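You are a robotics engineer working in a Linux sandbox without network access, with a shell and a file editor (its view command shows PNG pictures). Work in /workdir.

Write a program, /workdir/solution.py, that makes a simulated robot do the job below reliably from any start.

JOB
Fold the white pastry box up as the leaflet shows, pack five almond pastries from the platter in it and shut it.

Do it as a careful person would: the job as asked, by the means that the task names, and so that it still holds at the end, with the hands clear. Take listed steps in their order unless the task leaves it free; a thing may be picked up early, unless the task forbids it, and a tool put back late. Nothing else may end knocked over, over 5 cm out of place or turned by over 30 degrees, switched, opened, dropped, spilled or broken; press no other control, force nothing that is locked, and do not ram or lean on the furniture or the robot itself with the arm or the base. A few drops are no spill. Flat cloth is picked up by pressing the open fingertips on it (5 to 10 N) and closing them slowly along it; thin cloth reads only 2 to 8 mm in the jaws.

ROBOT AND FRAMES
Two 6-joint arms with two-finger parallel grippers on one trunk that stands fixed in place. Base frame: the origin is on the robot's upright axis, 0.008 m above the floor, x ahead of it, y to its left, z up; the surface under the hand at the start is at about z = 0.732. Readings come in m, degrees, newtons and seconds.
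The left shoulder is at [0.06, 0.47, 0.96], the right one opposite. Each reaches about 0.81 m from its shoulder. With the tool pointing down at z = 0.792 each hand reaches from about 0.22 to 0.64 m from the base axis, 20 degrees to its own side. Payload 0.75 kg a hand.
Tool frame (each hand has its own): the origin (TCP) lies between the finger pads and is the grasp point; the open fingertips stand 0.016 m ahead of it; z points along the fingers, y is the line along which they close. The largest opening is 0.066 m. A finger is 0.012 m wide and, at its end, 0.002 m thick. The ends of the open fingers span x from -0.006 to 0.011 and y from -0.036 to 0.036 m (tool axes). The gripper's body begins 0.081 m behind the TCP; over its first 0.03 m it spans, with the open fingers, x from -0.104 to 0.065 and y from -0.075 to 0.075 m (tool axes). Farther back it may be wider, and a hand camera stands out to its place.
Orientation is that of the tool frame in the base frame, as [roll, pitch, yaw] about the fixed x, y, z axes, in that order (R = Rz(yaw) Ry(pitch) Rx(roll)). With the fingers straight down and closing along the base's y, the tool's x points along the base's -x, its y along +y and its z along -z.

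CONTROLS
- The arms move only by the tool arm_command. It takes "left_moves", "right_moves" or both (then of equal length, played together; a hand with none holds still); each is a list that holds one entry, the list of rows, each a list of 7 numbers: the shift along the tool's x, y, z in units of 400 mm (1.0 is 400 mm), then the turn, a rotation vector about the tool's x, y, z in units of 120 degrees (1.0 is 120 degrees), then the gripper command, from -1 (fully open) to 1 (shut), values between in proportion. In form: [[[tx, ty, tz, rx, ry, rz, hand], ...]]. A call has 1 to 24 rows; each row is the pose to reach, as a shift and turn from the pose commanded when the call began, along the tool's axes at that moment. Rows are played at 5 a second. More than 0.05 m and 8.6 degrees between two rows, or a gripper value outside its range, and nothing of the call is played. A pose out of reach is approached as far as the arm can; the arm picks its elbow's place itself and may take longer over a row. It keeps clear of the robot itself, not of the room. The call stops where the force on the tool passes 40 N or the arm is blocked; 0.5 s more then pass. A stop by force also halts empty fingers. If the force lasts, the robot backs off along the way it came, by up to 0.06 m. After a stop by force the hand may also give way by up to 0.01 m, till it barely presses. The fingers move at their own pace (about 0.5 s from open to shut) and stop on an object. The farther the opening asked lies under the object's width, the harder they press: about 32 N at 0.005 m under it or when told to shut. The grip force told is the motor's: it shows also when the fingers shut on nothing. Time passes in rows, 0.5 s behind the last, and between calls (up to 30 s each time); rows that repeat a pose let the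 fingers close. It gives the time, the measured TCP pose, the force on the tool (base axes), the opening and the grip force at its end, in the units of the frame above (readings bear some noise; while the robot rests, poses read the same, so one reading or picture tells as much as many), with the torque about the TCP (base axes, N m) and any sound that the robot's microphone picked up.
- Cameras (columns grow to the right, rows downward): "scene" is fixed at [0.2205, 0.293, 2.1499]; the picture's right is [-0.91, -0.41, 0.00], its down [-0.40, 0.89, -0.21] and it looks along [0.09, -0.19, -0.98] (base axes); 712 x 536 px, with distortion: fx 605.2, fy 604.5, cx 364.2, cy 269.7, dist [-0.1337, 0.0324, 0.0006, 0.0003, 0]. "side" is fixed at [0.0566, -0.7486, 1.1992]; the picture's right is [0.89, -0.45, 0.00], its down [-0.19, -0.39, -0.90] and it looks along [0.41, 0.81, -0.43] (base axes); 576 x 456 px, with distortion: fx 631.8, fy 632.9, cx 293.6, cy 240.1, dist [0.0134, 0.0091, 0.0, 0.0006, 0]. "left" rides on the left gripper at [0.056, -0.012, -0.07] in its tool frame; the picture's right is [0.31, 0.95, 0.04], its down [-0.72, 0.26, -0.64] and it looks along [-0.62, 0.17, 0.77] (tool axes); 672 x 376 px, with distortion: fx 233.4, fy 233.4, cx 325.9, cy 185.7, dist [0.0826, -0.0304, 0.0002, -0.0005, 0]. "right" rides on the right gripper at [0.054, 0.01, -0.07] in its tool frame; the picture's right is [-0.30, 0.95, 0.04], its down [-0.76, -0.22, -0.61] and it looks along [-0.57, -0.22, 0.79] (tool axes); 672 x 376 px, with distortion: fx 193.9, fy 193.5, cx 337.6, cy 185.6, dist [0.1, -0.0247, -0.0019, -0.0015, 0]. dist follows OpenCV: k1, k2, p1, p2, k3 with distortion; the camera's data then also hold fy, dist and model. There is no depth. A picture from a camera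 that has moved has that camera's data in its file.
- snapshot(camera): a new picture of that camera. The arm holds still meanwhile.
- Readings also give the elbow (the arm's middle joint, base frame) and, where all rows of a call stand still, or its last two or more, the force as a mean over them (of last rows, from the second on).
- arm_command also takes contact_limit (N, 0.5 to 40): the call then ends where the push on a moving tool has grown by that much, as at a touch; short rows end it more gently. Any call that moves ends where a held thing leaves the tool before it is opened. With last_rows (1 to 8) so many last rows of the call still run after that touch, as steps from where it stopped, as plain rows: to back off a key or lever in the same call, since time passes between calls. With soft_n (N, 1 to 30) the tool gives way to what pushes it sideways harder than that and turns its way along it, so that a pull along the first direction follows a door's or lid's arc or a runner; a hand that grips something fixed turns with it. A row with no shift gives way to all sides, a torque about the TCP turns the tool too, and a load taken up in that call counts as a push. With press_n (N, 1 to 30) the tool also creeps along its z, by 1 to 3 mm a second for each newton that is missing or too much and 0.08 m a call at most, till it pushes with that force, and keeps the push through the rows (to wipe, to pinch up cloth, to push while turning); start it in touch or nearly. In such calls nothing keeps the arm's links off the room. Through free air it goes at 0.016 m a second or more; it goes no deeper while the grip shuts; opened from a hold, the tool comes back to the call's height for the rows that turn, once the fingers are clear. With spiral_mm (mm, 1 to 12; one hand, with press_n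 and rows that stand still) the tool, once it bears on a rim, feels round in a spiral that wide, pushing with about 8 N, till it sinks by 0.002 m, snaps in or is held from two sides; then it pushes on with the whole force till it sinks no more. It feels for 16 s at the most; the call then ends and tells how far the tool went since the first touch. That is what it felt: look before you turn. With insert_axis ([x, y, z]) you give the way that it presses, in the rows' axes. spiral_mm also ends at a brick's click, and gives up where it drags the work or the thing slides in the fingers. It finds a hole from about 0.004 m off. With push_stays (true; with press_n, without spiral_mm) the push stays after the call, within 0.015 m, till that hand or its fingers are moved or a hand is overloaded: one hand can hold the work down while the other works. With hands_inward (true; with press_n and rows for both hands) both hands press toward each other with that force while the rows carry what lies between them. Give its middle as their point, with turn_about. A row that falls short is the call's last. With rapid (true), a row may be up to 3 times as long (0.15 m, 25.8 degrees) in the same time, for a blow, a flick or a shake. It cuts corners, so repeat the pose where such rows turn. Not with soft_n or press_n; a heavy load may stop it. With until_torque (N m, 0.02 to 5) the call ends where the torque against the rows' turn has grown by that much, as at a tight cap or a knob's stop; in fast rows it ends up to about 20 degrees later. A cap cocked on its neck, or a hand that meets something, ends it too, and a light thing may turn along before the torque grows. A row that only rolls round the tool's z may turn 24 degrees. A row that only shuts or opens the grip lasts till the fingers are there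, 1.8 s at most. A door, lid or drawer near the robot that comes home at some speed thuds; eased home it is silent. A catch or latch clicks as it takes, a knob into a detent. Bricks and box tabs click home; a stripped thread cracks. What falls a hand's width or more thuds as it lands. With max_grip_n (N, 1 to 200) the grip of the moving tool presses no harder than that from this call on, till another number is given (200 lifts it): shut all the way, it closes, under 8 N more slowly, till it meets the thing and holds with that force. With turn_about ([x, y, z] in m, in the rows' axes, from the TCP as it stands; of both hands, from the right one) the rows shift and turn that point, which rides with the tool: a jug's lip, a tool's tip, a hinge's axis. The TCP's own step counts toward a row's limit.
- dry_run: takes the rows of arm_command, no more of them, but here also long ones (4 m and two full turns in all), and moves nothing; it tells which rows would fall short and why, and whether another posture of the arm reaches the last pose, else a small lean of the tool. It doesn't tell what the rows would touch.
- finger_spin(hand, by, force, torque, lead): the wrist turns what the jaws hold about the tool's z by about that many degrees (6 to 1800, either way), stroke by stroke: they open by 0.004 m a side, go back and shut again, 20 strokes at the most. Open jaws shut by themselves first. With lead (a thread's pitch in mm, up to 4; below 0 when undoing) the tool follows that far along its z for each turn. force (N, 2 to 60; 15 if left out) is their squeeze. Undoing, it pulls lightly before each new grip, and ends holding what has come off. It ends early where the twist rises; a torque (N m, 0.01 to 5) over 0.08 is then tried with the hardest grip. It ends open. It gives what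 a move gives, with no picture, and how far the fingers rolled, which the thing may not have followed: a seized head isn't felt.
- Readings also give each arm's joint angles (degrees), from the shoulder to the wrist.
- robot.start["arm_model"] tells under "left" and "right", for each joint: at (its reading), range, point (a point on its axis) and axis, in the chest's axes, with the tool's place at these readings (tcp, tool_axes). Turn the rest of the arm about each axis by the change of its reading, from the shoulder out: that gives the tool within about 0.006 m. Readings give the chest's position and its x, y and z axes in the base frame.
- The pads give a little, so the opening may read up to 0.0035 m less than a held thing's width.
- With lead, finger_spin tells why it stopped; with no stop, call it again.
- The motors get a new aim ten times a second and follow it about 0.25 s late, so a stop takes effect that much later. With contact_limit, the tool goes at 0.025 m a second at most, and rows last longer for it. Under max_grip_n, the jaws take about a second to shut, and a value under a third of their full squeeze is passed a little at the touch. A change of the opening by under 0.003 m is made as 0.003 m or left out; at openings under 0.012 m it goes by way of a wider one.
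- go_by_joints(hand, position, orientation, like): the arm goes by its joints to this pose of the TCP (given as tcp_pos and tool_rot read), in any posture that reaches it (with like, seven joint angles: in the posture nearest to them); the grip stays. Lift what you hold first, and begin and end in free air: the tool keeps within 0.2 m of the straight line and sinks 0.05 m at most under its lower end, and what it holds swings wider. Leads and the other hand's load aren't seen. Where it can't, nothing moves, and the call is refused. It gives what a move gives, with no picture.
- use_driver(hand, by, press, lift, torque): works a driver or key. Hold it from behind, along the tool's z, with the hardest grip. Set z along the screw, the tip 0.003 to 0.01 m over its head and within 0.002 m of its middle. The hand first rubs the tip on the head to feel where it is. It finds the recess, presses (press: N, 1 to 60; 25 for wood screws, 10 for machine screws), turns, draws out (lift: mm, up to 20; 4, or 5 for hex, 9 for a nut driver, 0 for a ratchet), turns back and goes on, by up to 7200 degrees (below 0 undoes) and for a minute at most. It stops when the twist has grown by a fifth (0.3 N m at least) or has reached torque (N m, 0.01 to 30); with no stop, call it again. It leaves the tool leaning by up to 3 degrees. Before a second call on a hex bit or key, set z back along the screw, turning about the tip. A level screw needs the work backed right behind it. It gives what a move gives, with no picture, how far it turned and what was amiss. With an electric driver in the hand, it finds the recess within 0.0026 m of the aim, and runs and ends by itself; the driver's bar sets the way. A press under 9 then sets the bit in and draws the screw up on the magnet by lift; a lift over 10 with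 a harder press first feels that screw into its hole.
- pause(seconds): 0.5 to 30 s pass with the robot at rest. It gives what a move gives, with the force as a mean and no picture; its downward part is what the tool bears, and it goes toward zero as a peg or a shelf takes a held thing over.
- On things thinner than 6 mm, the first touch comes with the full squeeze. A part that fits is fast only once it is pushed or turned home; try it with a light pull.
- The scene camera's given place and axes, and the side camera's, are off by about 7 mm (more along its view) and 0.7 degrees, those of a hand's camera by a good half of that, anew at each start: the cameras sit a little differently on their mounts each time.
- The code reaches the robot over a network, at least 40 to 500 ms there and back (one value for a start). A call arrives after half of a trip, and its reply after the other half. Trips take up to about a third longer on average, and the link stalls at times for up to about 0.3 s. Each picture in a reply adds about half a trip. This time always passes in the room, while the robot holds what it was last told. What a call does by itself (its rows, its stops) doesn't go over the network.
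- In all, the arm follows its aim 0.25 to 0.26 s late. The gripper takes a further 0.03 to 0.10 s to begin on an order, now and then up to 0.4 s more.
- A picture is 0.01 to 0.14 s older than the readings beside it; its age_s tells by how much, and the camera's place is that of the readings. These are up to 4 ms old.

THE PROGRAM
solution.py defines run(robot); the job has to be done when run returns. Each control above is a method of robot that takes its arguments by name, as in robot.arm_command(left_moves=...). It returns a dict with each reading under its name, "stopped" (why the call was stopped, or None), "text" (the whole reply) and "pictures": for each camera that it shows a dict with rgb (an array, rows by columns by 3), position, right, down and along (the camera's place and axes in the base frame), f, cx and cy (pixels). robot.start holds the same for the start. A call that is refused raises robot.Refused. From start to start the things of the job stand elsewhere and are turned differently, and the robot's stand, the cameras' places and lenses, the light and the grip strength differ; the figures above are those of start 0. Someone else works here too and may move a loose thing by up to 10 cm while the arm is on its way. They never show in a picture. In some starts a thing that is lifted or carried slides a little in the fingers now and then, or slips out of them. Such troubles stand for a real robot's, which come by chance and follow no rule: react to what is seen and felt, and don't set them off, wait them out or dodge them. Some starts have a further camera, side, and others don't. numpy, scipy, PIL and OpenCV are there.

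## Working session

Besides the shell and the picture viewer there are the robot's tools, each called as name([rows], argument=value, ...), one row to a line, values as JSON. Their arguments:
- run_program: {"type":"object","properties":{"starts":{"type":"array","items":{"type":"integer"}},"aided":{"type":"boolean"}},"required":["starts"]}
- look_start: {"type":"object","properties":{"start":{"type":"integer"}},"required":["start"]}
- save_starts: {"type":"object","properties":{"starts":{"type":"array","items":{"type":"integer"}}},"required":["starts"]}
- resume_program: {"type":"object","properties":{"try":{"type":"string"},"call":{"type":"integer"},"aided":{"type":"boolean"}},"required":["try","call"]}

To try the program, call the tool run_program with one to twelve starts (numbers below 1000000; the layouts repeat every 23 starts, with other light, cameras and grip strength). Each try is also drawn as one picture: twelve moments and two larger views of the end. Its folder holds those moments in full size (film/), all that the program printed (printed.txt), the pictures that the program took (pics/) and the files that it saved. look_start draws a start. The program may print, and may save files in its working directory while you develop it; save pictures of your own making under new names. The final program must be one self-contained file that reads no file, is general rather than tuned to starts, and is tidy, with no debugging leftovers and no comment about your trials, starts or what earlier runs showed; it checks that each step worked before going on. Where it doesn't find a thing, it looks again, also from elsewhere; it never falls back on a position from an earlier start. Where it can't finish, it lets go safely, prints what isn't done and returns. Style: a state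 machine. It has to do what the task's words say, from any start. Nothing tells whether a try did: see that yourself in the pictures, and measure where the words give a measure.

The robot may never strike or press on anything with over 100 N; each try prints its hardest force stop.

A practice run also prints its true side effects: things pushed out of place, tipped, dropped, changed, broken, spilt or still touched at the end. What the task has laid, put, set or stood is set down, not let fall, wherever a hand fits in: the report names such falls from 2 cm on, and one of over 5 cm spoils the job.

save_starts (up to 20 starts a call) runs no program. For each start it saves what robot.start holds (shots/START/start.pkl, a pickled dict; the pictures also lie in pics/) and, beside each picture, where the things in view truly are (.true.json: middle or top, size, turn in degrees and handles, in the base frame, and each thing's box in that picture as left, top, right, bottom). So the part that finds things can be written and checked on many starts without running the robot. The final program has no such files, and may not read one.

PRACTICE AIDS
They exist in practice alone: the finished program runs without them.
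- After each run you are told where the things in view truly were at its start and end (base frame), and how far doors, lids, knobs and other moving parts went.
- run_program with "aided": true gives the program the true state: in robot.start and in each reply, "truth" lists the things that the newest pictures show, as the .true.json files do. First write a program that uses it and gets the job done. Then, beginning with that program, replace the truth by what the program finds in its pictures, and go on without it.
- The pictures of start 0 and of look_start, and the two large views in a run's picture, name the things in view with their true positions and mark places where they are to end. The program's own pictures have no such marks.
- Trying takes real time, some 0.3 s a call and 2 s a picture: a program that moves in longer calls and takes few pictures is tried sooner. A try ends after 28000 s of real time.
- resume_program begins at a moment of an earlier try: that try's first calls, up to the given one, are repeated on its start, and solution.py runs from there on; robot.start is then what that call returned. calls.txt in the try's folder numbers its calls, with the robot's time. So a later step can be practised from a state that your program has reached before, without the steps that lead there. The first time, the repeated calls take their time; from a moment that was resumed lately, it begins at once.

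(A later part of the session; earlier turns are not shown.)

```bash
cd /workdir; cat src/watch.py src/pack.py src/job.py
```

```text
class Watcher(Mover):
    """Finds the things, calibrates the arms and the cameras on the flat blank, and keeps track of the box."""

    ARM_SPREAD = vec(1.5, 0.6, 0.6, 3, 3, 3, 0.4, 0.4, 0.4, 4, 4, 8)

    def __init__(self, robot):
        super().__init__(robot)
        self.scene_mount, self.palettes, self.platter, self.leaflet = np.eye(4), {}, None, []
        self.origin, self.windows, self.seen = None, {}, None
        self.lenses = {camera: View(robot.start["pictures"][camera]) for camera in ("scene", *HANDS)}

    def look(self, camera):
        view = View(self.robot.snapshot(camera=camera)["pictures"][camera])
        if camera in HANDS:
            arm = self.arms[HANDS.index(camera)]
            view.posture = arm.chain.inverse(view.pose @ inv(arm.told_mount), arm.q)
            view.pose = arm.chain.forward(view.posture + arm.offset) @ arm.mount
        else:
            view.pose = view.pose @ self.scene_mount
        view.palette, view.backdrop = self.palettes.get(camera), self.backdrop
        if view.palette is None:
            chart = around(view, self.box, 0.08, 0.005) if self.box else Map(
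                view, shift(0, 0, self.table), (0.25, -0.35), (0.62, 0.55), 0.005)
            view.palette = Palette(chart.rgb)
        return view

    def sighting(self, arm, target, heading, slope, distance, roll, lift=0.3):
        """Joint angles that show the target in the part of the hand's picture that the fingers leave free."""
        sight = tool_axes(arm.mount[:3, 2] - lift * arm.mount[:3, 1], vec(0, 1, 0))
        R = turn(UP, heading) @ turn((0, 1, 0), slope - 90) @ DOWN @ turn(UP, roll)
        return arm.angles(frame(R, target - distance * R[:, 2]) @ inv(frame(sight, arm.mount[:3, 3])))

    def find_blank(self):
        """Look over the table for the flat blank and what stands round it; gives the view."""
        self.park(*self.arms)
        view = self.look("scene")
        rough = search_box(view, Box(shift(0.42, 0.15, self.table)), 0.25, range(-48, 49, 4))
        x, _, fitting, plain = align(lambda x: Box(rough.pose @ motion([0, 0, *x])), [view], vec(3, 10, 10, 10), (6, 3, 2))
        if fitting < max(150, 0.7 * plain):
            raise Trouble("the flat box is not to be seen")
        self.box, self.palettes["scene"] = Box(rough.pose @ motion([0, 0, *x])), view.palette
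        self.survey(view)
        return view

    def survey(self, view):
        self.origin, self.table = self.box.pose, self.box.pose[2, 3] - HALF
        self.leaflet = find_leaflet(view, self.box)
        self.locate_platter(view)
        self.backdrop = Backdrop(view, self.box, self.things)

    def locate_platter(self, view):
        platter = find_platter(view, self.table)
        if platter is None:
            raise Trouble("the platter is not to be seen")
        self.platter = pose, half = platter
        self.things[:] = self.leaflet + [block(pose, (*-half, -0.006), (*half, 0.024))]

    def sight_blank(self, view, box, radii):
        """The blank's pose in the camera's frame and the weights of that measurement, or None."""
        guess = inv(view.pose) @ box.pose
        x, information, fitting, plain = align(lambda x: Box(view.pose @ motion(x) @ guess), [view],
                                               vec(4, 4, 4, 20, 20, 20), radii)
        if fitting < max(50, 0.75 * plain):
            return None
        covariance = np.linalg.inv(information + 1e-4 * np.eye(6)) + np.diag(vec(0.05, 0.05, 0.05, 0.3, 0.3, 0.3) ** 2)
        return motion(x) @ guess, np.linalg.cholesky(np.linalg.inv(covariance)).T

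    def survey_postures(self, arm, count):
        """Postures, as unlike each other as can be, from which the hand's camera sees the blank."""
        random, options = np.random.default_rng(0), []
        for _ in range(3000):
            target = apply(self.box.pose, random.uniform((-0.08, -0.14, 0), (0.08, 0.12, 0)))
            q = self.sighting(arm, target, *random.uniform((-180, 40, 0.22, -50), (180, 80, 0.36, 50)))
            if arm.margin(q) > 12 and len(options) < 120:
                T, balls = arm.chain.forward(q), arm.balls(q, OPEN)
                if T[2, 2] < -0.6 and T[2, 3] > self.table + 0.09 and clearance(balls, self.BODY + self.things) > 0.045:
                    options.append((T[2, 3], q))
        if len(options) < count:
            raise Trouble(f"the {arm.name} hand can't get a view of the box")
        postures, scale = np.array([q for _, q in sorted(options, key=lambda option: -option[0])]), vec(2, 2, 1.5, 1.5, 1.5, 0.6)
        chosen = [postures[0]]
        while len(chosen) < count:
            chosen.append(postures[np.linalg.norm((postures[:, None] - chosen) * scale, axis=2).min(1).argmax()])
        for k in range(1, count):
            chosen[k:] = sorted(chosen[k:], key=lambda q: np.abs(q - chosen[k - 1]).max())
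        return chosen

    def adjust(self, sights, x):
        """Fit the joints' offsets, the cameras' mounts and the blank's pose to all sights; gives the misfit of each."""
        def misfit(x):
            blank, parts = self.origin @ motion([0, 0, *x[24:]]), dict(zip(self.arms, x[:24].reshape(2, 2, 6)))
            out = []
            for arm, view, seen, weights in sights:
                camera = arm.chain.forward(view.posture + parts[arm][0]) @ arm.told_mount @ motion(parts[arm][1])
                out.append(weights @ amounts(inv(camera) @ blank @ inv(seen)))
            return np.concatenate(out)

        for _ in range(2):
            x[:] = refit(misfit, x, np.r_[self.ARM_SPREAD, self.ARM_SPREAD, 2, 25, 25, 25], 30, 2)[0]
        for arm, (offset, mount) in zip(self.arms, x[:24].reshape(2, 2, 6)):
            arm.offset, arm.mount = offset, arm.told_mount @ motion(mount)
        self.box = Box(self.origin @ motion([0, 0, *x[24:]]))
        return np.abs(misfit(x)).reshape(-1, 6).max(1)

    def calibrate(self):
        """Look at the blank from many postures, to learn where the fingers and the cameras truly are."""
        scene, sights = self.find_blank(), []
        before, x = self.box, np.zeros(28)
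        for arm in self.arms:
            for q in self.survey_postures(arm, 12):
                self.travel(arm, q)
                self.take(self.robot.pause(seconds=0.5))
                view = self.look(arm.name)
                rough = sum(sight[0] is arm for sight in sights) < 4
                seen = None if rough else self.sight_blank(view, self.box, (8, 5, 3, 2))
                seen = seen or self.sight_blank(view, search_box(view, self.box, 0.07, range(-9, 10, 3)), (20, 12, 8, 5, 3, 2))
                if seen:
                    sights.append((arm, view, *seen))
                    misfits = self.adjust(sights, x)
                self.note('sight %s' % (seen and misfits.round(1)[-3:]))
            self.park(arm)
        for arm in self.arms:
            good = [sight[1] for k, sight in enumerate(sights) if sight[0] is arm and misfits[k] < 5]
            if len(good) < 7:
                raise Trouble(f"the {arm.name} hand's views of the box don't agree")
            self.palettes[arm.name] = Palette(np.vstack([around(view, self.box, 0.08, 0.01).rgb for view in good]))
            lit = self.palettes[arm.name].bright(np.max([view.rgb for view in good], 0)) > 0.5
            self.windows[arm.name] = cv2.blur(np.pad(lit[3:-3, 3:-3], 3).astype(np.float32), (15, 15))
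        self.scene_mount = self.scene_mount @ self.scene_error(scene, before)
        calibrated = self.box.pose
        view = self.find_blank()
        if np.abs(amounts(inv(calibrated) @ self.box.pose)[2:5]).max() > 1.5:
            raise Trouble("the box was moved while it was being looked at")
        self.box, self.seen = Box(calibrated), Box(calibrated)
        self.survey(view)

    def scene_error(self, view, box):
        """The least change of the scene camera's pose that puts the blank, seen as `box`, where the arms found it."""
        seen = self.sight_blank(view, box, (3, 2, 2))
        if seen is None:
            raise Trouble("the flat box is not to be seen")

        def misfit(x):
            error = amounts(inv(view.pose @ motion(x)) @ self.box.pose @ inv(seen[0]))
            return np.r_[5 * seen[1] @ error, x / (0.7, 0.7, 0.7, 7, 7, 14)]

        return motion(optimize.least_squares(misfit, np.zeros(6)).x)

    def lookout(self, arm):
        """Bring the hand to where its camera sees the box from the side and leaves the scene camera's view free."""
        points, lens, eye = self.box.rim()[::5], self.lenses[arm.name], self.lenses["scene"].pose[:3, 3]
        middle, beside = points.mean(0), self.aside(arm)
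        facing = yaw_of(self.box.pose) + (-15 if arm is self.left else 75)

        def worth(q):
            if arm.margin(q) < 10 or q[2] > 142 or arm.is_barred([q]):
                return -9.0
            lens.pose, balls = arm.chain.forward(q + arm.offset) @ arm.mount, arm.balls(q, arm.gap)
            shown = sample(self.windows[arm.name], lens.pixels(points)) * ~hidden(points, lens.pose[:3, 3], beside)
            best = middle - 0.3 * vec(cos(45) * cos(facing), cos(45) * sin(facing), -sin(45))
            return (1.5 * shown.mean() - hidden(points, eye, balls + (0, 0, 0, 0.01)).mean()
                    - 1.5 * np.linalg.norm(lens.pose[:3, 3] - best) - np.abs(q - arm.q).max() / 3000)

        options = [self.sighting(arm, middle, facing + swing, *rest) for swing, *rest in itertools.product(
            range(-45, 46, 15), (38, 48, 58), (0.3, 0.37), (-160, -50, -20, 0, 20, 50, 160), (0.15, 0.45))]
        for q in sorted(options, key=worth, reverse=True):
            if self.ease(arm, [q], arm.gap, self.box.blocks(), True, beside) == 1:
                if worth(q) > worth(arm.q) + 0.08:
                    self.travel(arm, q)
                return

    def see(self, *arms):
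        """Look at the box from above and with these hands, and bring its model up to date."""
        for arm in arms:
            self.lookout(arm)
        self.play(*(Path(arm).to(arm.tips, OPEN, rows=2).to(rows=2) for arm in arms), max_grip_n=200)
        self.track([self.look(camera) for camera in ["scene"] + [arm.name for arm in arms]])

    def watch(self):
        self.see(*self.arms)
        return True

    def search(self):
        """Look for the box farther afield, at first with the arms out of the way."""
        self.let_go(*self.arms)
        self.park(*self.arms)
        view = self.look("scene")
        boxes = [search_box(view, box, 0.3, range(-60, 61, 4)) for box in self.guesses()]
        evidence = Evidence(view, boxes)
        self.box = max(boxes, key=lambda box: evidence.score(box.frames()))
        return self.watch()

    def guesses(self):
        """The box as it is expected, as it was last seen, and with its front locked or sprung open."""
        resting = frame(tool_axes(UP, self.box.pose[:3, 1]), (*self.box.pose[:2, 3], self.table + HALF))
        boxes = [self.box if self.box.tipped and self.right.gap < 0.015 else Box(resting, self.box.angles)]
        for angles in [self.seen.angles] + ([SPRUNG, LOCKED] if self.seen.angles["rim"] > 20 else []):
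            if all(max(abs(box.angles[name] - angles[name]) for name in angles) > 20 for box in boxes):
                boxes.append(boxes[0].bent(angles))
        return boxes

    def track(self, views):
        """Fit the box to the views, of which the first is from above."""
        boxes = [box if box.tipped else search_box(views[0], box, 0.14, range(-30, 31, 3)) for box in self.guesses()]
        evidence = [Evidence(view, boxes) for view in views]
        box = Tracker(evidence, boxes[0]).solve(boxes)
        self.misfit = evidence[0].misfit(box)
        if evidence[0].misfit(box) > 0.08:
            raise Trouble("the box doesn't look as it should")
        self.box, self.seen = box, box.bent({})

    def approach(self, task, alone=True):
        """Bring the hand to its task, and make sure that the box has stayed where it was."""
        path = super().approach(task, alone)
        if not (task.partner or self.engaged(self.other(task.arm))):
            self.confirm()
        return path

    def confirm(self):
        """A view from above that shows the box still in its place."""
        view = self.look("scene")
        found = search_box(view, self.box, 0.12, range(-18, 19, 3))
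        evidence = Evidence(view, [self.box, found])
        if evidence.score(found.frames()) > evidence.score(self.box.frames()) + 1200:
            raise Trouble("the box has been moved")
        return view


class Packer(Folder):
    """Moves the pastries into the box."""

    def __init__(self, robot):
        super().__init__(robot)
        self.pastries = []

    def slots(self):
        """Places in the box, in the order of packing: one along the back wall and four side by side before it."""
        return [Pastry(self.box.pose @ frame(turn(UP, yaw), (u, v, HALF + Pastry.HEIGHT / 2)))
                for u, v, yaw in [(0, 0.058, 0)] + [(u, -0.02, 90) for u in np.linspace(0.066, -0.066, PASTRIES - 1)]]

    def plan_packing(self):
        """Tasks that stand for setting the pastries down."""
        first, far, *_, near = self.slots()
        return [Task(self.right, [F], 0.045, 30) for F in (first.hold(18), far.hold(0), near.hold(0))]

    def overhead_views(self):
        """One after another: the scene camera's view, and steep views of the box and of the platter from the right hand."""
        arm = self.right
        self.park(*self.arms)
        view = self.confirm()
        self.locate_platter(view)
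        yield view
        for pose in (self.box.pose, self.platter[0]):
            for slope, heading in itertools.product((85, 70, 55), range(90, -270, -30)):
                q = self.sighting(arm, pose[:3, 3], heading, slope, 0.25, 0)
                if q is not None and self.ease(arm, [q], OPEN, self.box.blocks(), True, self.aside(arm)) == 1:
                    self.travel(arm, q)
                    self.take(self.robot.pause(seconds=0.5))
                    yield self.look(arm.name)
                    break

    def find_pastries(self):
        found, middle = [], (self.box.pose[:3, 3] + self.platter[0][:3, 3]) / 2
        for view in self.overhead_views():
            expected = [pastry for pastry in self.pastries if not any(pastry.lies_at(other) for other in found)]
            found = Crust(view, self.box, self.platter).search(found, expected, middle)
            if len(found) == PASTRIES:
                break
        self.pastries = found

    def packed(self, pastry):
        """Whether the pastry lies in the box, clear of where the wings go."""
        u, v, _ = np.abs(apply(inv(self.box.pose), pastry.skin())).max(0)
        return u < 0.101 and v < 0.092

    def free_beside(self, pastry, others):
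        """How far it is free on each side of the pastry, below 0 if its own place isn't. A wall counts as closer for its height."""
        free = []
        for side in (-1, 1):
            points = apply(pastry.pose, np.outer(side * np.arange(0, 0.14, 0.001), (0, 1, 0)))
            clear = [np.cumprod(outside(other.pose, Pastry.HALF, points) > 0).sum() / 1000 - Pastry.WIDTH / 2 for other in others]
            wall = np.cumprod(np.abs(outside(self.box.pose @ shift(0, 0.05, 0), (0.112, 0.137), points)) > 0.003).sum() / 1000
            free.append(min([max(0, wall - Pastry.WIDTH / 2) / 3, *clear]))
        return vec(*free)

    @staticmethod
    def tilts(free):
        """The tilts of the closing line at which the lower finger's back keeps within the free room."""
        return [tilt for tilt in (0, 10, -10, 18, -18, 26, -26, 33, -33, 40, -40)
                if abs(tilt) <= 10 or 0.002 + 0.015 * np.tan(np.radians(abs(tilt) + 24)) < free[int(tilt < 0)]]

    def plan_transfer(self, arm, n, k):
        """The best task that takes pastry n to slot k: its worth, its ease and the task."""
        pastry, others, options = self.pastries[n], self.pastries[:n] + self.pastries[n + 1:], []
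        free, level, best = self.free_beside(pastry, others), self.box.pose[2, 3] + 0.07, (-99.0, -99.0, None)
        by_rim = np.abs(outside(*self.platter, apply(pastry.pose, [(0, -0.024, 0), (0, 0.024, 0)]))) < 0.013
        room = np.clip(free / 2, 0.002, 0.008 - 0.004 * by_rim)
        for slot in (Pastry(self.slots()[k].pose @ frame(turn(UP, yaw))) for yaw in (0, 180)):
            there = self.free_beside(slot, others)
            options += [(abs(first) / 60 + abs(first - last) / 90, first, slot.rolled(last - first))
                        for first in self.tilts(free) for last in self.tilts(there) if abs(first - last) <= 30 and min(there) > -0.008]
        for cost, tilt, slot in sorted(options, key=lambda option: option[0]):
            if best[0] < 0.9 - cost:
                pick, place = (thing.hold(tilt, 0.005 * by_rim.any()) for thing in (pastry, slot))
                over = [shift((level - F[2, 3]) * UP) @ F for F in (pick, place)]
                beside = shift(room[int(tilt < 0)] * abs(sin(tilt)) * UP) @ pick @ shift(0, (room[1] - room[0]) / 2, 0)
                task = Task(arm, [beside, pick, *over, place], Pastry.WIDTH + room.sum(), 40, -0.05 * pick[:3, 2])
                worth, ease, _ = self.choose(task, least=0)
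                best = max(best, (worth - cost, ease, task), key=lambda option: option[0])
        return best

    def next_transfer(self):
        """The task, the pastry and the slot that come next.

        A slot beyond the right hand's reach is filled by the left, with a pastry that was laid in a later slot.
        """
        places = [next((k for k, slot in enumerate(self.slots()) if pastry.lies_at(slot)), PASTRIES) for pastry in self.pastries]

        def urgency(n):
            middle = self.pastries[n].pose[:3, 3]
            return np.abs(apply(inv(self.box.pose), middle)).max() < 0.11, np.linalg.norm(middle - self.right.chain.shoulder)

        for n in sorted(range(len(places)), key=urgency, reverse=True):
            for k in sorted(set(range(places[n])) - set(places)):
                _, ease, task = max((self.plan_transfer(arm, n, k) for arm in self.arms), key=lambda option: option[0])
                if ease > 0.2:
                    return task, n, k
        raise Trouble("no further pastry is in sight and in reach")

    def pack_one(self):
        """Bring a hand over the next pastry, look at it from there, and move it."""
        task, n, k = self.next_transfer()
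        self.play(self.approach(task, alone=False))
        found, seen = Crust(self.look(task.arm.name), self.box, self.platter).refit(self.pastries)
        self.pastries[n] = found[n]
        task = self.plan_transfer(task.arm, n, k)[2]
        if not seen[n] or task is None:
            raise Trouble("the pastry is not where it was")
        self.note(f'slot {k} {task.arm.name} gap {task.gap:.3f} tilt {np.degrees(np.arcsin([task.frames[2][2, 1], task.frames[-1][2, 1]])).round()}')
        self.move_pastry(task)
        self.pastries[n] = self.slots()[k]

    def move_pastry(self, task):
        """Take a pastry with a light grip, carry it low over the front wall and set it down."""
        arm, (_, beside, pick, high, over, place) = task.arm, task.frames
        self.play(self.approach(task, alone=False).to(beside @ shift(0, 0, -0.008), step=0.012).to(beside, rows=3).to()); self.note('at', arm)
        short = arm.tips[2, 3] - beside[2, 3]
        for rise in short * (short > 0.004) + vec(0, 0.002, 0.004):
            self.play(Path(arm).to(gap=0).to(shift(rise * UP) @ pick, rows=4).to(rows=3), max_grip_n=4); self.note('grip', arm)
            if arm.gap < 0.0345:
                break
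        self.check_grip(arm, "pastry", 0.018, 0.044)
        pick, high, over, place = (shift(rise * UP) @ F for F in (pick, high, over, place))
        self.play(Path(arm).to(high, step=0.015).to(over, step=0.03).to()); self.note('carried', arm)
        self.check_grip(arm, "pastry", 0.018, 0.044)
        try:
            self.confirm()
        except Trouble:
            self.set_down(arm, high, pick)
            raise
        self.set_down(arm, over, place)

    def set_down(self, arm, over, place):
        self.play(Path(arm).to(over, step=0.03).to(shift(0.008 * UP) @ place, step=0.012).to(place, rows=3).to()); self.note('down', arm)
        self.play(Path(arm).to(gap=arm.gap + 0.007).to(rows=3), max_grip_n=200)
        self.play(Path(arm).to(place @ shift(0, 0, -0.02), step=0.007).to(over, step=0.02))


class State(enum.Enum):
    """The steps of the job, each with the number of turns that it may take."""

    SURVEY = ("finding the flat box", 4)
    SIDES = ("folding the sides up", 45)
    EARS = ("folding the ears in", 24)
    FRONT = ("raising the front wall", 10)
    CREASE = ("bending the inner wall", 10)
    LOCK = ("locking the inner wall", 24)
    WINGS = ("folding the wings and the flap", 20)
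    LID = ("raising the lid", 16)
    PACK = ("packing the pastries", 24)
    SHUT = ("shutting the box", 14)
    DONE = ("", 1)


class Job(Packer):
    """The state machine. In each turn, a state does the next thing that the box is seen to lack, or hands on."""

    def __init__(self, robot):
        super().__init__(robot)
        self.state, self.turns, self.presses = State.SURVEY, collections.Counter(), 0

    def run(self):
        while self.state is not State.DONE and self.turns[self.state] < self.state.value[1] and self.turn():
            self.turns[self.state] += 1
        self.let_go(self.right, self.left)
        self.attempt(self.park, *self.arms)
        if self.state is not State.DONE:
            print("Not done:", ", ".join(state.value[0] for state in list(State)[list(State).index(self.state):-1]))

    def turn(self):
        """One turn of the present state, and a look at what came of it; tells whether the job can go on."""
        drags = self.drags
        following = self.attempt(getattr(self, "on_" + self.state.name.lower() + "_state"))
        self.drags *= self.drags > drags
        self.state = following or self.state
        return following or self.state is State.SURVEY or any(self.attempt(look) for look in (self.watch, self.search, self.search))

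    def attempt(self, action, *arguments):
        """The result of the action, or None if the box had to be moved first or something went wrong."""
        try:
            return action(*arguments)
        except Cramped as cramped:
            self.attempt(self.drag, *cramped.args)
        except Trouble as trouble:
            print(f"While {self.state.value[0]}: {trouble}")
            self.let_go(self.right, self.left)

    def on_survey_state(self):
        self.calibrate()
        return State.SIDES

    def on_sides_state(self):
        angles = self.box.angles
        sides = [side for side in ("near", "far") if angles[side + " side"] < (80 if self.strokes[side + " side"] < 2 else 74)
                 or not self.strokes[side + " side"]]
        for side in sorted(sides, key=lambda side: angles[side + " side"] + angles[side + " back ear"] < 10):
            wall, ear = side + " side", side + " back ear"
            try:
                if angles[wall] > 12:
                    return self.press_over(wall) if angles[wall] > 60 else self.turn_up(wall, 139, 0 if angles[wall] < 45 else -12)
                return self.raise_by_ear(side) if angles[ear] > 10 else self.lift_ear(ear)
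            except Stuck:
                continue
        if min(angles["near side"], angles["far side"]) < 74:
            raise Stuck("there is no room for the hand")
        return State.EARS

    def on_ears_state(self):
        for name in ("far back ear", "near back ear", "near front ear", "far front ear"):
            if self.box.angles[name] < 74:
                return self.twist_ear(name)
        return State.FRONT

    def on_front_state(self):
        return self.raise_front() if self.box.angles["front"] < 30 else State.CREASE

    def on_crease_state(self):
        return self.crease_front() if self.box.angles["rim"] + self.box.angles["inner"] < 42 else State.LOCK

    def on_lock_state(self):
        if not self.box.locked:
            self.heard, self.presses = "", 0
            return self.lock_front()
        if self.presses >= (1 if self.heard.count("click") >= 2 else 3):
            return State.WINGS
        self.seat_front()
        self.presses += 1

    def on_wings_state(self):
        angles = self.box.angles
        strokes = [(name, *rest) for name, least, *rest in (("far wing", 45, 140, 3), ("near wing", 45, 140, 3), ("flap", 40, 98, 1))
                   if angles[name] < least]
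        if strokes:
            return self.fold_lid(strokes)
        for name in ("near wing", "far wing"):
            if angles[name] < 87:
                return self.press_over(name)
        return State.LID

    def on_lid_state(self):
        if self.box.angles["back"] > 34:
            return State.PACK
        if self.box.angles["back"] > 12:
            return self.stand_lid()
        raising, shutting = self.plan_raising(), self.plan_shutting()
        for tasks in ([*self.plan_packing(), *raising, *shutting], [*raising, *shutting], raising):
            try:
                self.make_room(*tasks)
            except Stuck:
                continue
            return self.lift_lid()
        raise Stuck("there is no room for the hands")

    def on_pack_state(self):
        self.find_pastries()
        if sum(map(self.packed, self.pastries)) == PASTRIES:
            return State.SHUT
        with contextlib.suppress(Stuck):
            self.make_room(*self.plan_packing())
        platter = self.things.pop()
        try:
            self.pack_one()
        finally:
            self.things.append(platter)

    def on_shut_state(self):
        return self.shut_lid() if self.box.angles["back"] + self.box.angles["lid"] < 172 else State.DONE


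def run(robot):
    Job(robot).run()
```

```bash
cd /workdir; cat src/fold.py
```

```text
SHUTTING_LINE = -0.045


def swung(H, degrees):
    """The motion that turns things about a crease."""
    return about(H[:3, 3], H[:3, 0], degrees)


def opening(slant, depth):
    """Finger gap round a panel that meets the closing line at `slant`, its edge `depth` up the outer finger."""
    return max(CARD, (depth * cos(slant) + CARD) / sin(slant) - 0.096 * depth)


def span(a, b, step):
    """From a (left out) to b in steps no longer than step."""
    return np.linspace(a, b, int(np.ceil(abs(b - a) / step - 1e-6)) + 1)[1:]


class Folder(Watcher):
    """The folds of the box."""

    def __init__(self, robot):
        super().__init__(robot)
        self.strokes = collections.Counter()
        self.lifts = collections.defaultdict(lambda: itertools.cycle(((-2.1, 7), (-3.0, 8), (-2.5, 10), (-1.5, 7))))

    def check_grip(self, arm, name, least=0.0008, most=0.008):
        if not least < arm.gap < most:
            raise Trouble(f"the {name} is not between the fingers")

    def lift_ear(self, name):
        """Press beside the crease with one finger and raise the ear's end with the other, a little differently each time."""
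        arm, H, length = self.left, self.box.crease(name), PANELS[name].length
        gap, inner, top, (start, squeeze) = length + 0.005, (-0.005, HALF), 46, next(self.lifts[name])
        H = shift(np.copysign(0.008, -PANELS[name].flat[0, 3]) * self.box.pose[:3, 0]) @ H
        frames = [straddle(H, inner, tilt, gap) for tilt in (start, top)]
        path = self.approach(Task(arm, frames, OPEN)).to(straddle(H, (-0.006, 0.012), start, OPEN), step=0.02)
        path.to(straddle(H, (-0.006, HALF + 0.001), start, OPEN), step=0.004)
        path.to(straddle(H, (-0.006, HALF), start, OPEN), push=-2 * UP).to().to(frames[0], gap).to()
        self.play(path.to(push=-13 * UP).to(gap=gap - 0.012).to(rows=5), max_grip_n=squeeze); self.note('caught', arm)
        self.check_grip(arm, name, length - 0.005, OPEN)
        inset, path = arm.gap + 0.001 - length, Path(arm)
        for tilt in span(start, top, 3.5):
            inner = (-inset - 0.004 * tilt / top, HALF)
            path.to(straddle(H, inner, tilt, arm.gap), push=-14 * UP - 4 * H[:3, 1])
        self.play(path)
        self.note('lifted', arm)
        path = Path(arm)
        for tilt in span(top, 24, 6):
            path.to(straddle(H, inner, tilt, arm.gap), push=-8 * UP)
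        self.play(path.to(straddle(H, inner, 24, OPEN), OPEN, push=0, rows=2), max_grip_n=200)
        self.withdraw(arm)
        self.box.angles[name] = 20

    def raise_by_ear(self, side, top=54):
        """Take the raised back ear across its width and turn the side up with it."""
        arm, H, width = self.left, self.box.crease(side + " side"), 0.0454
        along = apply(inv(H) @ self.box.panel(side + " back ear"), (0, 0.029, 0))[0]
        F = straddle(H, (0.0023, HALF), -1, width, along)
        path = self.approach(Task(arm, [F, swung(H, top) @ F], OPEN, 20))
        path.to(shift(0.012 * UP) @ F, step=0.02).to(shift(0.003 * UP) @ F, rows=2)
        path.to(gap=width + 0.002, rows=2).to(F, width - 0.015, push=-3 * UP, rows=3).to(rows=3)
        self.play(path, max_grip_n=22)
        self.check_grip(arm, side + " back ear", 0.037, 0.05)
        path = Path(arm)
        for tilt in span(0, top, 3.5):
            path.to(swung(H, tilt) @ F, push=-8 * UP)
        self.play(path.to(rows=8))
        self.note('top', arm)
        path = Path(arm)
        for tilt in span(top, top - 22, 6):
            path.to(swung(H, tilt) @ F, push=-3 * UP)
        self.play(path, max_grip_n=200)
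        self.withdraw(arm, 0.06)
        self.box.angles[side + " side"] = 25

    def turn_up(self, name, goal, first, room=0.0, along=0.0, hold=3.0, steepest=50):
        """One stroke: close the fingers round a panel's edge, the tool tilted by `first`, and bend it toward goal.

        `room` is how far the crease floats over the table; it is brought down as the fingers close.
        """
        arm, H, angle, length = self.left, self.box.crease(name), self.box.angles[name], PANELS[name].length
        first = max(first, angle - 90)
        depth = min(0.036, (length - 0.004) * sin(angle - first), (length * sin(angle) + room - 0.002) / cos(first))
        shut = 90 if depth > 0.029 else 58

        def width(slant):
            return opening(slant, depth)

        def holding(tilt, slant):
            a = tilt + slant
            edge = length * vec(cos(a), sin(a)) + HALF * vec(sin(a), -cos(a))
            return straddle(H, edge + depth * vec(sin(tilt), -cos(tilt)), tilt, -width(slant), along)

        slant, last = angle - first, min(steepest, goal - shut + 3)
        start, wide = holding(first, slant), min(OPEN, width(slant) + 0.018)
        path = self.approach(Task(arm, [start, holding(first, shut), holding(last, shut)], wide, 10, 0.05))
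        path.to(start @ shift(0, 0.002, -0.004), step=0.015).to().to(start, width(slant), rows=3)
        path.to(push=-7 * UP)
        for s in span(slant, shut, 3.5):
            path.to(holding(first, s), max(0, width(s) - 0.010))
        self.play(path.to(gap=0, rows=2)); self.note('shut', arm)
        self.check_grip(arm, name, most=0.03)
        slant = min(np.arange(slant, 91), key=lambda s: abs(width(s) - arm.gap - 0.001) - s * 1e-7)
        path = Path(arm).to(holding(first, slant), step=0.004)
        for tilt in span(first, last, 3.5):
            path.to(holding(tilt, slant))
        self.play(path); self.note(f'top {slant:.0f}', arm)
        self.take(self.robot.pause(seconds=hold))
        path = Path(arm)
        for tilt in span(last, max(-10, 0.58 * (last + slant) - slant), 6):
            path.to(holding(tilt, slant), push=-2 * UP)
        self.play(path)
        self.withdraw(arm, min(OPEN, arm.gap + 0.022), by=0.05)
        self.box.angles[name] = 0.57 * (last + slant)

    def twist_ear(self, name, goal=158, hold=10):
        """The right hand pins the flat front flap; the left pinches an ear of a standing side and swings it in."""
        arm, H, angle = self.left, self.box.bent({PANELS[name].parent: 89}).crease(name), self.box.angles[name]
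        up = np.copysign(1, H[2, 0])
        F = H @ frame(tool_axes((-up, 0, 0), UP), (0.004 * up, 0.034, 0))
        pinning = Task(self.right, [self.pin(0.05 if name == "near front ear" else -0.05, -0.175)], 0.05, (30, 40, 50), 0.04)
        twisting = Task(arm, [swung(H, a) @ F for a in (angle, max(angle, 65), goal)], 0.025, 20, 0.04, partner=pinning)
        self.make_room(pinning, twisting)
        self.press(pinning, 15)
        self.play(self.approach(twisting, alone=False).to(twisting.frames[1], step=0.015).to(gap=0, rows=3).to())
        self.check_grip(arm, name)
        path = Path(arm).to(push=-5 * UP)
        for a in span(angle, goal, 7):
            path.to(swung(H, a) @ F)
        self.play(path); self.note('twisted', arm, self.right)
        self.take(self.robot.pause(seconds=hold))
        path = Path(arm)
        for a in span(goal, 0.55 * goal, 7):
            path.to(swung(H, a) @ F)
        self.play(path)
        self.withdraw(arm, 0.022, by=0.04)
        self.withdraw(self.right)
        self.box.angles[name] = 0.53 * goal

    def drag(self, task, side, pose):
        """Move the box to this pose, by a side wall or else by its floor."""
        self.drags += 1
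        self.tow(task, side, pose) if side else self.slide(task)
        self.box.pose = pose

    def slide(self, task):
        self.press(task, 10)
        path = Path(task.arm)
        for A, B in zip(task.frames[1:], task.frames[2:]):
            path.to(push=6 * unit(B[:3, 3] - A[:3, 3] - 1e-4 * UP) - 10 * UP).to(B, step=0.008)
        self.play(path.to()); self.note('dragged', self.left)
        self.withdraw(task.arm, by=0.07)

    def lean(self, side):
        """The shift from the top of an upright side wall to where it stands when left alone."""
        return shift(0.041 * cos(self.box.angles[side]) * self.box.crease(side)[:3, 1])

    def take_side(self, task, side):
        """Pinch a side wall and hold it upright."""
        over, hold = task.frames[:2]
        path = self.approach(task, alone=False).to(self.lean(side) @ over).to(self.lean(side) @ hold, step=0.015)
        self.play(path.to(hold, 0, rows=4).to())
        self.check_grip(task.arm, side)

    def leave_side(self, arm, side):
        self.play(Path(arm).to(self.lean(side) @ arm.aim, 0.026, push=0, rows=3))
        self.withdraw(arm)

    def tow(self, task, side, pose):
        self.take_side(task, side)
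        path = Path(task.arm)
        for F in task.frames[1:]:
            path.to(shift(0.007 * UP) @ F, step=0.01, degrees=2.5, rows=2)
        self.play(path.to(task.frames[-1], rows=2)); self.note('towed', task.arm)
        self.box.pose = pose
        self.leave_side(task.arm, side)

    def raise_front(self):
        """The left hand lifts the box by its near side, the right gets under the front flap and stands it up."""
        left, right, box = self.left, self.right, self.box
        hold = box.bent({"near side": 90}).astride("near side", 0.015)
        lifted = swung(box.panel("flap") @ shift(0, PANELS["flap"].length, 0), -5) @ hold
        H = box.crease("front")

        def pushing(out, height):
            return straddle(H, (out, height), 0, 0, 0.07) @ frame(turn(UP, 90))

        arc = [pushing(0.103 * cos(a) - 0.010, 0.103 * sin(a) - 0.038) for a in (28, 36, 44, 52, 60)]
        arc += [pushing(0.064 * cos(a) + 0.004, 0.064 * sin(a) - 0.003) for a in (66, 74, 82, 90, 95)]
        before, under = pushing(0.12, 0.006), pushing(0.096, 0.004)
        lifting = Task(left, [hold, lifted], 0.03, 30)
        raising = Task(right, [before, under, *arc], 0, (-25, 25, -35, 35, -45, 45), 0.04, partner=lifting)
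        self.make_room(lifting, raising)
        self.take_side(lifting, "near side")
        self.play(self.approach(raising, alone=False).to(before, step=0.015), Path(left).to(lifted, step=0.008))
        self.play(Path(right).to(under, step=0.008)); self.note('under', left, right)
        if np.linalg.norm((right.tips - under)[:2, 3]) > 0.008:
            raise Trouble("the fingers did not get under the front flap")
        self.play(Path(left).to(hold, rows=8), Path(right).to(arc[0], rows=8), max_grip_n=9)
        self.play(Path(left).to().to(push=-8 * UP), max_grip_n=200); self.note('down', left, right)
        path = Path(right)
        for F in arc[1:]:
            path.to(F, step=0.006)
        self.play(path); self.note('up', left, right)
        self.take(self.robot.pause(seconds=8))
        path = Path(right)
        for a in span(90, 48, 5):
            path.to(pushing(0.064 * cos(a) + 0.004 + 0.02 * max(0, 1 - (a - 48) / 21), 0.064 * sin(a) - 0.003))
        self.play(path)
        self.play(Path(right).to(pushing(0.12, 0.08), step=0.02))
        self.leave_side(left, "near side")
        box.angles["front"] = 50

    def front_point(self, front, rim, inner, inset=0.0):
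        """In the front crease's (y, z): a point on the inner wall's outside, with the creases so bent."""
        box = self.box.bent({"front": front, "rim": rim, "inner": inner})
        return apply(inv(box.crease("front")) @ box.panel("inner"), (0, 0.0476 - inset, -HALF))[1:]

    def pin(self, u, v):
        """Both fingertips on the flat card, side by side across the box."""
        return self.box.pose @ frame(tool_axes(-UP, vec(1, 0, 0)), (u, v, HALF))

    def press(self, task, force):
        F = task.frames[1]
        path = self.approach(task, alone=False).to(shift(0.006 * UP) @ F, step=0.02)
        self.play(path.to(F, push=-force * UP, rows=3).to())

    def crease_front(self):
        """Pinch the front flap just under its two creases and lean it over, so that the lower one keeps a bend."""
        arm, H, angles = self.left, self.box.crease("front"), self.box.angles

        def tip(front, reach=0.044):
            return reach * vec(cos(front), sin(front)) + HALF * vec(-sin(front), cos(front))

        def holding(front, tilt, reach=0.046):
            return straddle(H, tip(front, reach), tilt, CARD, 0.025)

        front, (y, z) = angles["front"], self.front_point(*(angles[name] for name in SPRUNG)) - tip(angles["front"])
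        first = np.clip(np.degrees(np.arctan2(z, y)) - 75, -40, 0)
        spread, start = max(0, y * cos(first) + z * sin(first)), holding(front, first, 0.044)
        wide = start @ shift(0, spread / 2, 0)
        task = Task(arm, [wide, holding(27, first), holding(27, 45)], min(OPEN, spread + 0.02), 20, -0.07 * wide[:3, 2])
        self.play(self.approach(task).to(wide, step=0.015).to().to(start, 0, -2 * UP, rows=5).to()); self.note('pinched', arm)
        self.check_grip(arm, "front flap", most=0.012)
        self.play(Path(arm).to(holding(min(front, 27), first + 10), push=-11 * UP, rows=7).to(holding(27, 45), degrees=3.8)); self.note('creased', arm)
        self.take(self.robot.pause(seconds=10))
        self.play(Path(arm).to(holding(36, 12), push=0, degrees=4))
        self.withdraw(arm, 0.03, by=0.07)
        angles.update(front=36, rim=52, inner=12)

    def rolling(self, front, total):
        """One fingertip near the inner wall's edge and the other finger on the front wall's outside: the frame and the gap."""
        rim = np.interp(total - front, (0, 64, 108, 160, 180), (0, 52, 88, 88, 72))
        tip = self.front_point(front, rim, total - front - rim, 0.008)
        y, z = 0.037 * vec(cos(front), sin(front)) + (HALF, 0) - tip
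        tilt = np.clip(np.degrees(np.arctan2(z, y)), -42, 6)
        gap = y / cos(tilt) if tilt > -42 else 0.05
        return straddle(self.box.crease("front"), tip, tilt, gap), gap

    def lock_front(self):
        """The left hand pins the box; the right stands the front up, rolls the inner wall over and squeezes it home."""
        arm, angles, inward = self.right, self.box.angles, self.box.pose[:3, 1]
        front, hook = angles["front"], angles["rim"] + angles["inner"]
        totals = np.maximum.accumulate(np.minimum(185, (front + hook, 78 + hook, 88 + hook, 165)))
        stages = np.c_[(front, max(front, 60), 85, 86), totals]
        frames = [self.rolling(*stage)[0] for stage in [*stages, (90, 195), (90, 230), (90, 270)]]
        before = shift(-0.018 * inward) @ frames[0]
        pinning = Task(self.left, [self.pin(0, 0.045)], 0.04, (-35,), 0.06)
        task = Task(arm, [before, *frames, self.on_front(10)], 0.05, 30, 0.03, partner=pinning)
        self.make_room(pinning, task)
        self.press(pinning, 14)
        path = self.approach(task, alone=False).to(before, self.rolling(*stages[0])[1], step=0.012).to(frames[0], step=0.008)
        for a, b in zip(stages, stages[1:]):
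            for stage in np.linspace(a, b, int(np.abs(b - a).max() / 4) + 3)[1:]:
                path.to(*self.rolling(*stage), np.interp(stage[0], (60, 85), (0, 4)) * inward)
        self.play(path); self.note('stood', arm)
        latched = self.roll_over(totals[-1]) and self.latch()
< truncated lines 281-315 >
                break
        return "click" in self.heard or arm.gap < 0.0102

    def on_front(self, tilt, height=0.007, gap=0.0097):
        """Fingers astride the double front wall, the outer one on its outside."""
        return straddle(self.box.crease("front"), (HALF, height), tilt, -gap)

    def seat_front(self):
        """Press on top of the front wall so that its tabs go right into their slots."""
        F = self.pin(0, -0.0868) @ shift(0, 0, -0.051)
        task = Task(self.left, [F], 0.06, 20, 0.03)
        self.make_room(task)
        self.press(task, 10); self.note('top', self.left)
        self.play(Path(self.left).to(push=-18 * UP, rows=2).to(rows=3).to(push=-26 * UP, rows=2).to(rows=6)); self.note('top', self.left)
        self.withdraw(self.left, by=0.04)

    def holding_front(self, *poses):
        """The task of holding the front wall while the box goes through these poses."""
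        frames = [pose @ inv(self.box.pose) @ self.on_front(-5 if pose[2, 1] > 0.05 else 6) for pose in poses]
        return Task(self.right, frames, 0.03, (20, -20), 0.06 * (poses[0][2, 1] < 0.05), False)

    def take_front(self, *poses):
        """Grip the double front wall with the right hand, so that it can bring the box to these poses."""
        path = self.approach(self.holding_front(self.box.pose, *poses), alone=False)
        path.to(shift(0.055 * UP) @ self.on_front(0)).to().to(self.on_front(0), step=0.012)
        self.play(path.to(push=-3 * UP).to(gap=0, rows=3).to().to(push=-10 * UP)); self.note('pinch', self.right)
        self.check_grip(self.right, "front wall", 0.005, 0.014)

    def carry(self, pose):
        """With the front wall in the right hand, slide the box and tip it on its front edge."""
        tilts = [-5 if T[2, 1] > 0.05 else 6 for T in (self.box.pose, pose)]
        path = Path(self.right).to(self.on_front(min(tilts)), push=-9 * UP, degrees=4)
        self.box.pose = pose
        self.play(path.to(self.on_front(min(tilts)), step=0.008, degrees=3).to(self.on_front(tilts[1]), degrees=4).to())

    def round_edge(self, name, tilt, slant, depth=0.031):
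        """Fingers round the edge of a wing or the flap, which meets the closing line at `slant`."""
        H, a = self.box.crease(name), tilt + slant
        edge = PANELS[name].length * vec(cos(a), sin(a)) + HALF * vec(sin(a), -cos(a))
        return straddle(H, edge + depth * vec(sin(tilt), -cos(tilt)), tilt, -opening(slant, depth), PANELS[name].middle)

    def plan_aloft(self, name, goal):
        H, angle = self.box.crease(name), self.box.angles[name]
        wide = straddle(H, (0.002, 0.006), angle - 30, OPEN, PANELS[name].middle)
        frames = [self.round_edge(name, *grip) for grip in ((angle - 50, 50), (angle - 50, 90), (goal - 87, 90))]
        return Task(self.left, [wide, *frames], OPEN, 40, 0.045 * H[:3, 2])

    def present(self, flat, tips, *tasks):
        """Carry the box near the pose `flat`, tipped by an angle within `tips`, to where these tasks are easy."""
        def place(x, y, yaw, tip):
            return shift(x / 1000, y / 1000, 0) @ flat @ about(FOOT, UP, yaw / 3) @ about(FOOT, (1, 0, 0), tip / 2)

        def moving(poses):
            return self.holding_front(self.box.pose, *poses).as_held()

        holding, yaw = Task(self.right, [self.on_front(-5 if tips[0] else 6)], 0.01, 0, 0, False).as_held(), yaw_of(flat)
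        ease, way = self.best_place([holding, *tasks], moving, place, (-100, -120, -75 - 3 * yaw, 2 * tips[0]), (100, 100, 120 - 3 * yaw, 2 * tips[1]))
        if ease < -0.1:
            raise Stuck("there is no room to fold the lid")
        for pose in way:
            self.carry(pose)
        P('present', round(ease, 1), len(way), I(mm(way[-1][:3, 3])), I(rotvec(way[-1][:3, :3])))

    def fold_lid(self, strokes):
        """The right hand tips the box forward, so that its lid floats, and the left makes these (panel, goal, hold) strokes."""
        flat = self.box.pose
        tipped = [flat @ about(FOOT, UP, yaw - yaw_of(flat)) @ about(FOOT, (1, 0, 0), 15) for yaw in (-5, 38)]
        self.make_room(self.holding_front(flat, *tipped))
        self.take_front(*tipped)
        try:
            for name, goal, hold in strokes:
                self.lookout(self.left)
                self.present(flat, (10, 30), self.plan_aloft(name, goal))
                self.see(self.left); self.note('tipped', self.right)
                self.fold_aloft(name, goal, hold)
        finally:
            self.let_go(self.left)
            self.lookout(self.left)
            self.present(flat, (0, 0))
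        self.withdraw(self.right, 0.03)

    def fold_aloft(self, name, goal, hold):
        """Close the fingers round a panel of the floating lid and turn it over its crease."""
        arm, task, first, last = self.left, self.plan_aloft(name, goal), self.box.angles[name] - 50, goal - 87
        path = self.approach(task, alone=False).to(task.frames[1], step=0.012).to(task.frames[2], opening(50, 0.031), rows=5)
        for slant in span(50, 90, 3.5):
            path.to(self.round_edge(name, first, slant), max(0, opening(slant, 0.031) - 0.010))
        self.play(path.to(gap=0, rows=2)); self.note('shut', arm, self.right)
        self.check_grip(arm, name, most=0.02)
        path = Path(arm)
        for tilt in span(first, last, 4.5):
            path.to(self.round_edge(name, tilt, 90))
        self.play(path); self.note('top', arm, self.right)
        self.take(self.robot.pause(seconds=hold))
        path = Path(arm)
        for tilt in span(last, 0.58 * goal - 90, 6):
            path.to(self.round_edge(name, tilt, 90))
        self.play(path.to(gap=0.03, rows=3).to().to(path.end[0] @ shift(0, 0, -0.055), step=0.015))
        self.box.angles[name] = 0.55 * goal

    def behind_lid(self, back, lid, reach=0.153, off=0.0):
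        """Fingertips on the lid's outside, `reach` from its crease, with the back wall and the lid so bent."""
        point = apply(self.box.bent({"back": back, "lid": lid}).panel("lid"), (0, reach, -HALF - off))
        lean = np.interp(back + lid, (85, 170), (50, 40))
        axes = self.box.pose[:3, :3] @ turn((1, 0, 0), -lean) @ tool_axes(-UP, vec(1, 0, 0))
        return frame(axes, point) @ shift(0.0049 * np.interp(back + lid + lean, (170, 190), (1, -1)), 0, 0)

    def plan_raising(self, start=21):
        """The tasks of pinning the floor, of lifting the lid by a wing, and of standing it up from `start` on."""
        arm, box, options = self.left, self.box, []
        H = box.crease("back")
        for wing in ("near wing", "far wing"):
            F = box.astride(wing, 0.013, apply(inv(box.crease(wing)) @ box.panel("lid"), (0, 0.075, 0))[0])
            F = about(F[:3, 3], H[:3, 0], -33) @ F
            options.append(Task(arm, [F, swung(H, 70 - box.angles["back"]) @ F], 0.03, 0, -0.055 * F[:3, 2]))
        lifting = max(options, key=lambda task: self.choose(task)[0])
        arc = [self.behind_lid(a, 6, off=0.020 * np.tan(np.radians(max(0, 49 - a)))) for a in span(start - 17, 88, 4)]
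        arc += [self.behind_lid(90, a) for a in (10, 14, 18, 22)]
        return Task(self.right, [self.pin(0, 0.0)], 0.04, (30,), 0.06), lifting, Task(arm, arc, 0.04, 0, -0.04 * arc[0][:3, 2])

    def lift_lid(self):
        """The right hand pins the floor and the left lifts the lid by a wing."""
        arm, H, (pinning, lifting, _) = self.left, self.box.crease("back"), self.plan_raising()
        start = self.box.angles["back"]
        self.press(pinning, 15)
        F, path = lifting.frames[1], self.approach(lifting, alone=False)
        self.play(path.to(F, step=0.015).to(gap=0, rows=3).to())
        self.check_grip(arm, "wing")
        path = Path(arm)
        for a in [*span(start, 70, 4), *[70] * 10, *span(70, 32, 4)]:
            path.to(swung(H, a - start) @ F)
        self.play(path); self.note('lifted', arm)
        self.withdraw(arm, 0.025, by=0.05)
        self.withdraw(self.right, by=0.08)
        self.box.angles.update(back=21, lid=4)

    def stand_lid(self):
        """The right hand pins the floor; the left gets behind the lifted lid and stands it up."""
        arm, (pinning, _, standing) = self.left, self.plan_raising(self.box.angles["back"])
        self.press(pinning, 15)
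        path = self.approach(standing, alone=False)
        for F in standing.frames[1:]:
            path.to(F, step=0.012)
        self.play(path.to()); self.note('up', arm)
        self.take(self.robot.pause(seconds=10))
        path = Path(arm)
        for a in span(100, 48, 5):
            path.to(self.behind_lid(a, 6))
        self.play(path.to(path.end[0] @ shift(0, 0, -0.05), step=0.02))
        self.withdraw(self.right, by=0.08)
        self.box.angles.update(back=42, lid=8)

    def before_front(self, v, height):
        """Fingertips side by side, coming from in front of the box."""
        return self.box.pose @ frame(turn((1, 0, 0), 45) @ tool_axes(-UP, vec(1, 0, 0)), (SHUTTING_LINE, v, height)) @ shift(-0.0049, 0, 0)

    def press_over(self, name, goal=156, hold=10):
        """Take a standing side or wing by its edge and carry that over inward; this splays the ears of a side."""
        arm, H, angle = self.left, self.box.crease(name), self.box.angles[name]
        along, reach = PANELS[name].middle, PANELS[name].length - 0.007

        def holding(a):
            return straddle(H, reach * vec(cos(a), sin(a)), np.interp(a, (50, 90, 145), (-15, 0, 46)), 0, along)

        path = self.approach(Task(arm, [holding(a) for a in (angle, 110, goal)], 0.03, 20, 0.04))
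        self.play(path.to(holding(angle), step=0.015).to().to(gap=0, rows=3).to(rows=4), max_grip_n=12)
        self.check_grip(arm, name)
        path = Path(arm).to(push=-8 * UP)
        for a in span(angle, goal, 5):
            path.to(holding(a), push=-np.interp(a, (90, 130), (8, 14)) * UP)
        self.play(path.to()); self.note('over', arm)
        for force in (18, 22, 26):
            if arm.tips[2, 3] > arm.aim[2, 3] + 0.0015:
                self.play(Path(arm).to(push=-force * UP, rows=2).to()); self.note('more', arm)
        self.take(self.robot.pause(seconds=hold))
        path = Path(arm)
        for a in span(goal, 0.59 * goal, 6):
            path.to(holding(a), push=-np.interp(a, (100, 160), (2, 12)) * UP)
        self.play(path, max_grip_n=200)
        self.withdraw(arm, 0.025, by=0.04)
        self.box.angles.update({name: 0.59 * goal} | {ear: -37 for ear, panel in PANELS.items() if panel.parent == name})
        self.strokes[name] += 1

    def on_corner(self, lid, flap, reach=0.025):
        """One fingertip on the lid and the other on its flap, `reach` from the crease: the frame and the gap."""
        box = self.box.bent({"back": 88, "lid": lid + 2, "flap": flap})
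        low, high = apply(box.panel("flap"), (SHUTTING_LINE, reach, -HALF)), apply(box.panel("lid"), (SHUTTING_LINE, 0.15, -HALF))
        return frame(tool_axes(np.cross(high - low, box.pose[:3, 0]), high - low), (low + high) / 2), np.linalg.norm(high - low)

    def plan_shutting(self, back=42, lid=8):
        """The tasks of stopping the box at its front, of swinging the lid over, and of tucking the flap in."""
        stop, flap = self.before_front(-0.095, 0.04), self.box.angles["flap"]
        arc = [self.behind_lid(a, lid, np.interp(a, (45, 90), (0.15, 0.08))) for a in span(back - 12, 90, 4)]
        arc += [self.behind_lid(90, a, np.interp(a, (10, 58), (0.08, 0.06))) for a in span(lid, 58, 3)]
        arc = [shift(SHUTTING_LINE * self.box.pose[:3, 0]) @ F for F in arc]
        backing = frame(arc[-1][:3, :3], apply(self.box.pose, (SHUTTING_LINE, 0.0945, 0.038))) @ shift(0.0049, 0, 0)
        taken, gap = self.on_corner(66, flap)
        coming = [frame(taken[:3, :3], self.on_corner(a, flap)[0][:3, 3]) for a in span(48, 66, 3)]
        return (Task(self.right, [stop], 0.04, 0, -0.03 * stop[:3, 2]),
                Task(self.left, [*arc, backing], 0.04, 0, -0.04 * arc[0][:3, 2], False),
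                Task(self.right, [*coming, self.on_corner(78, 103)[0]], gap, 40, 0.012, False))

    def shut_lid(self):
        """The left hand swings the lid over and then backs the box; the right tucks the flap in and presses the lid home."""
        left, right, angles, ahead = self.left, self.right, self.box.angles, self.box.pose[:3, 1]
        stopping, swinging, tucking = self.plan_shutting(angles["back"], angles["lid"])
        (_, *arc, backing), (_, *coming, _) = swinging.frames, tucking.frames
        self.make_room(stopping, swinging, tucking)
        self.play(self.approach(stopping, alone=False).to(stopping.frames[1], step=0.01))
        path = self.approach(swinging, alone=False)
        for F in arc:
            path.to(F, step=0.012)
        self.play(path.to()); self.note('half', left, right)
        angles.update(back=90, lid=58)
        self.play(Path(right).to(self.before_front(-0.14, 0.07), step=0.02))
        path = self.approach(tucking, alone=False)
        for F in coming:
            path.to(F)
        self.play(path.to(push=-3 * UP)); self.note('taken', left, right)
        path = Path(left).to(shift(0.012 * UP + 0.02 * ahead) @ arc[-1], step=0.012).to(shift(0.025 * (UP + ahead)) @ backing, step=0.015)
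        self.play(path.to(shift(0.012 * ahead) @ backing, step=0.012).to(backing, step=0.004).to()); self.note('backed', left, right)
        if any(self.tuck_flap() for _ in range(3)):
            self.play(Path(right).to(self.on_lid(90), rows=5).to()); self.note('down', left, right)
            self.take(self.robot.pause(seconds=10))
        self.play(Path(left).to(shift(0.03 * ahead) @ backing, step=0.01))
        self.withdraw(left, by=0.08); self.note('left off')
        self.withdraw(right, by=0.09)
        self.take(self.robot.pause(seconds=5))
        angles.update(back=90, lid=90, flap=88)

    def on_lid(self, lid):
        """One fingertip on the lid near its flap, the other in the air before the box."""
        point = apply(inv(self.box.pose) @ self.box.bent({"back": 90, "lid": lid}).panel("lid"), (0, 0.155, -HALF))
        return straddle(self.box.pose, point[1:], 14, -0.05, SHUTTING_LINE)

    def tuck_flap(self):
        """Bend the flap in while the lid sinks, and let it go behind the front wall; tells whether the lid then sinks on."""
        left, right, ahead = self.left, self.right, self.box.pose[:3, 1]
        for lid, bend, force in ((66, 62, 0), (68, 80, 4), (70, 95, 7), (73, 102, 9), (76, 102, 9), (79, 100, 8)):
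            self.play(Path(right).to(*self.on_corner(lid, bend), force * ahead - 3 * UP, rows=5).to(),
                      Path(left).to(push=-0.7 * force * ahead, rows=5))
            self.note(f'tuck {lid} {bend}', right)
        self.play(Path(right).to(self.on_lid(82), 0.05, -3 * UP, rows=6), Path(left).to(push=0, rows=5)); self.note('off', right)
        self.play(Path(right).to(self.on_lid(86), rows=3).to()); self.note('down', right)
        return right.tips[2, 3] < right.aim[2, 3] + 0.01
```

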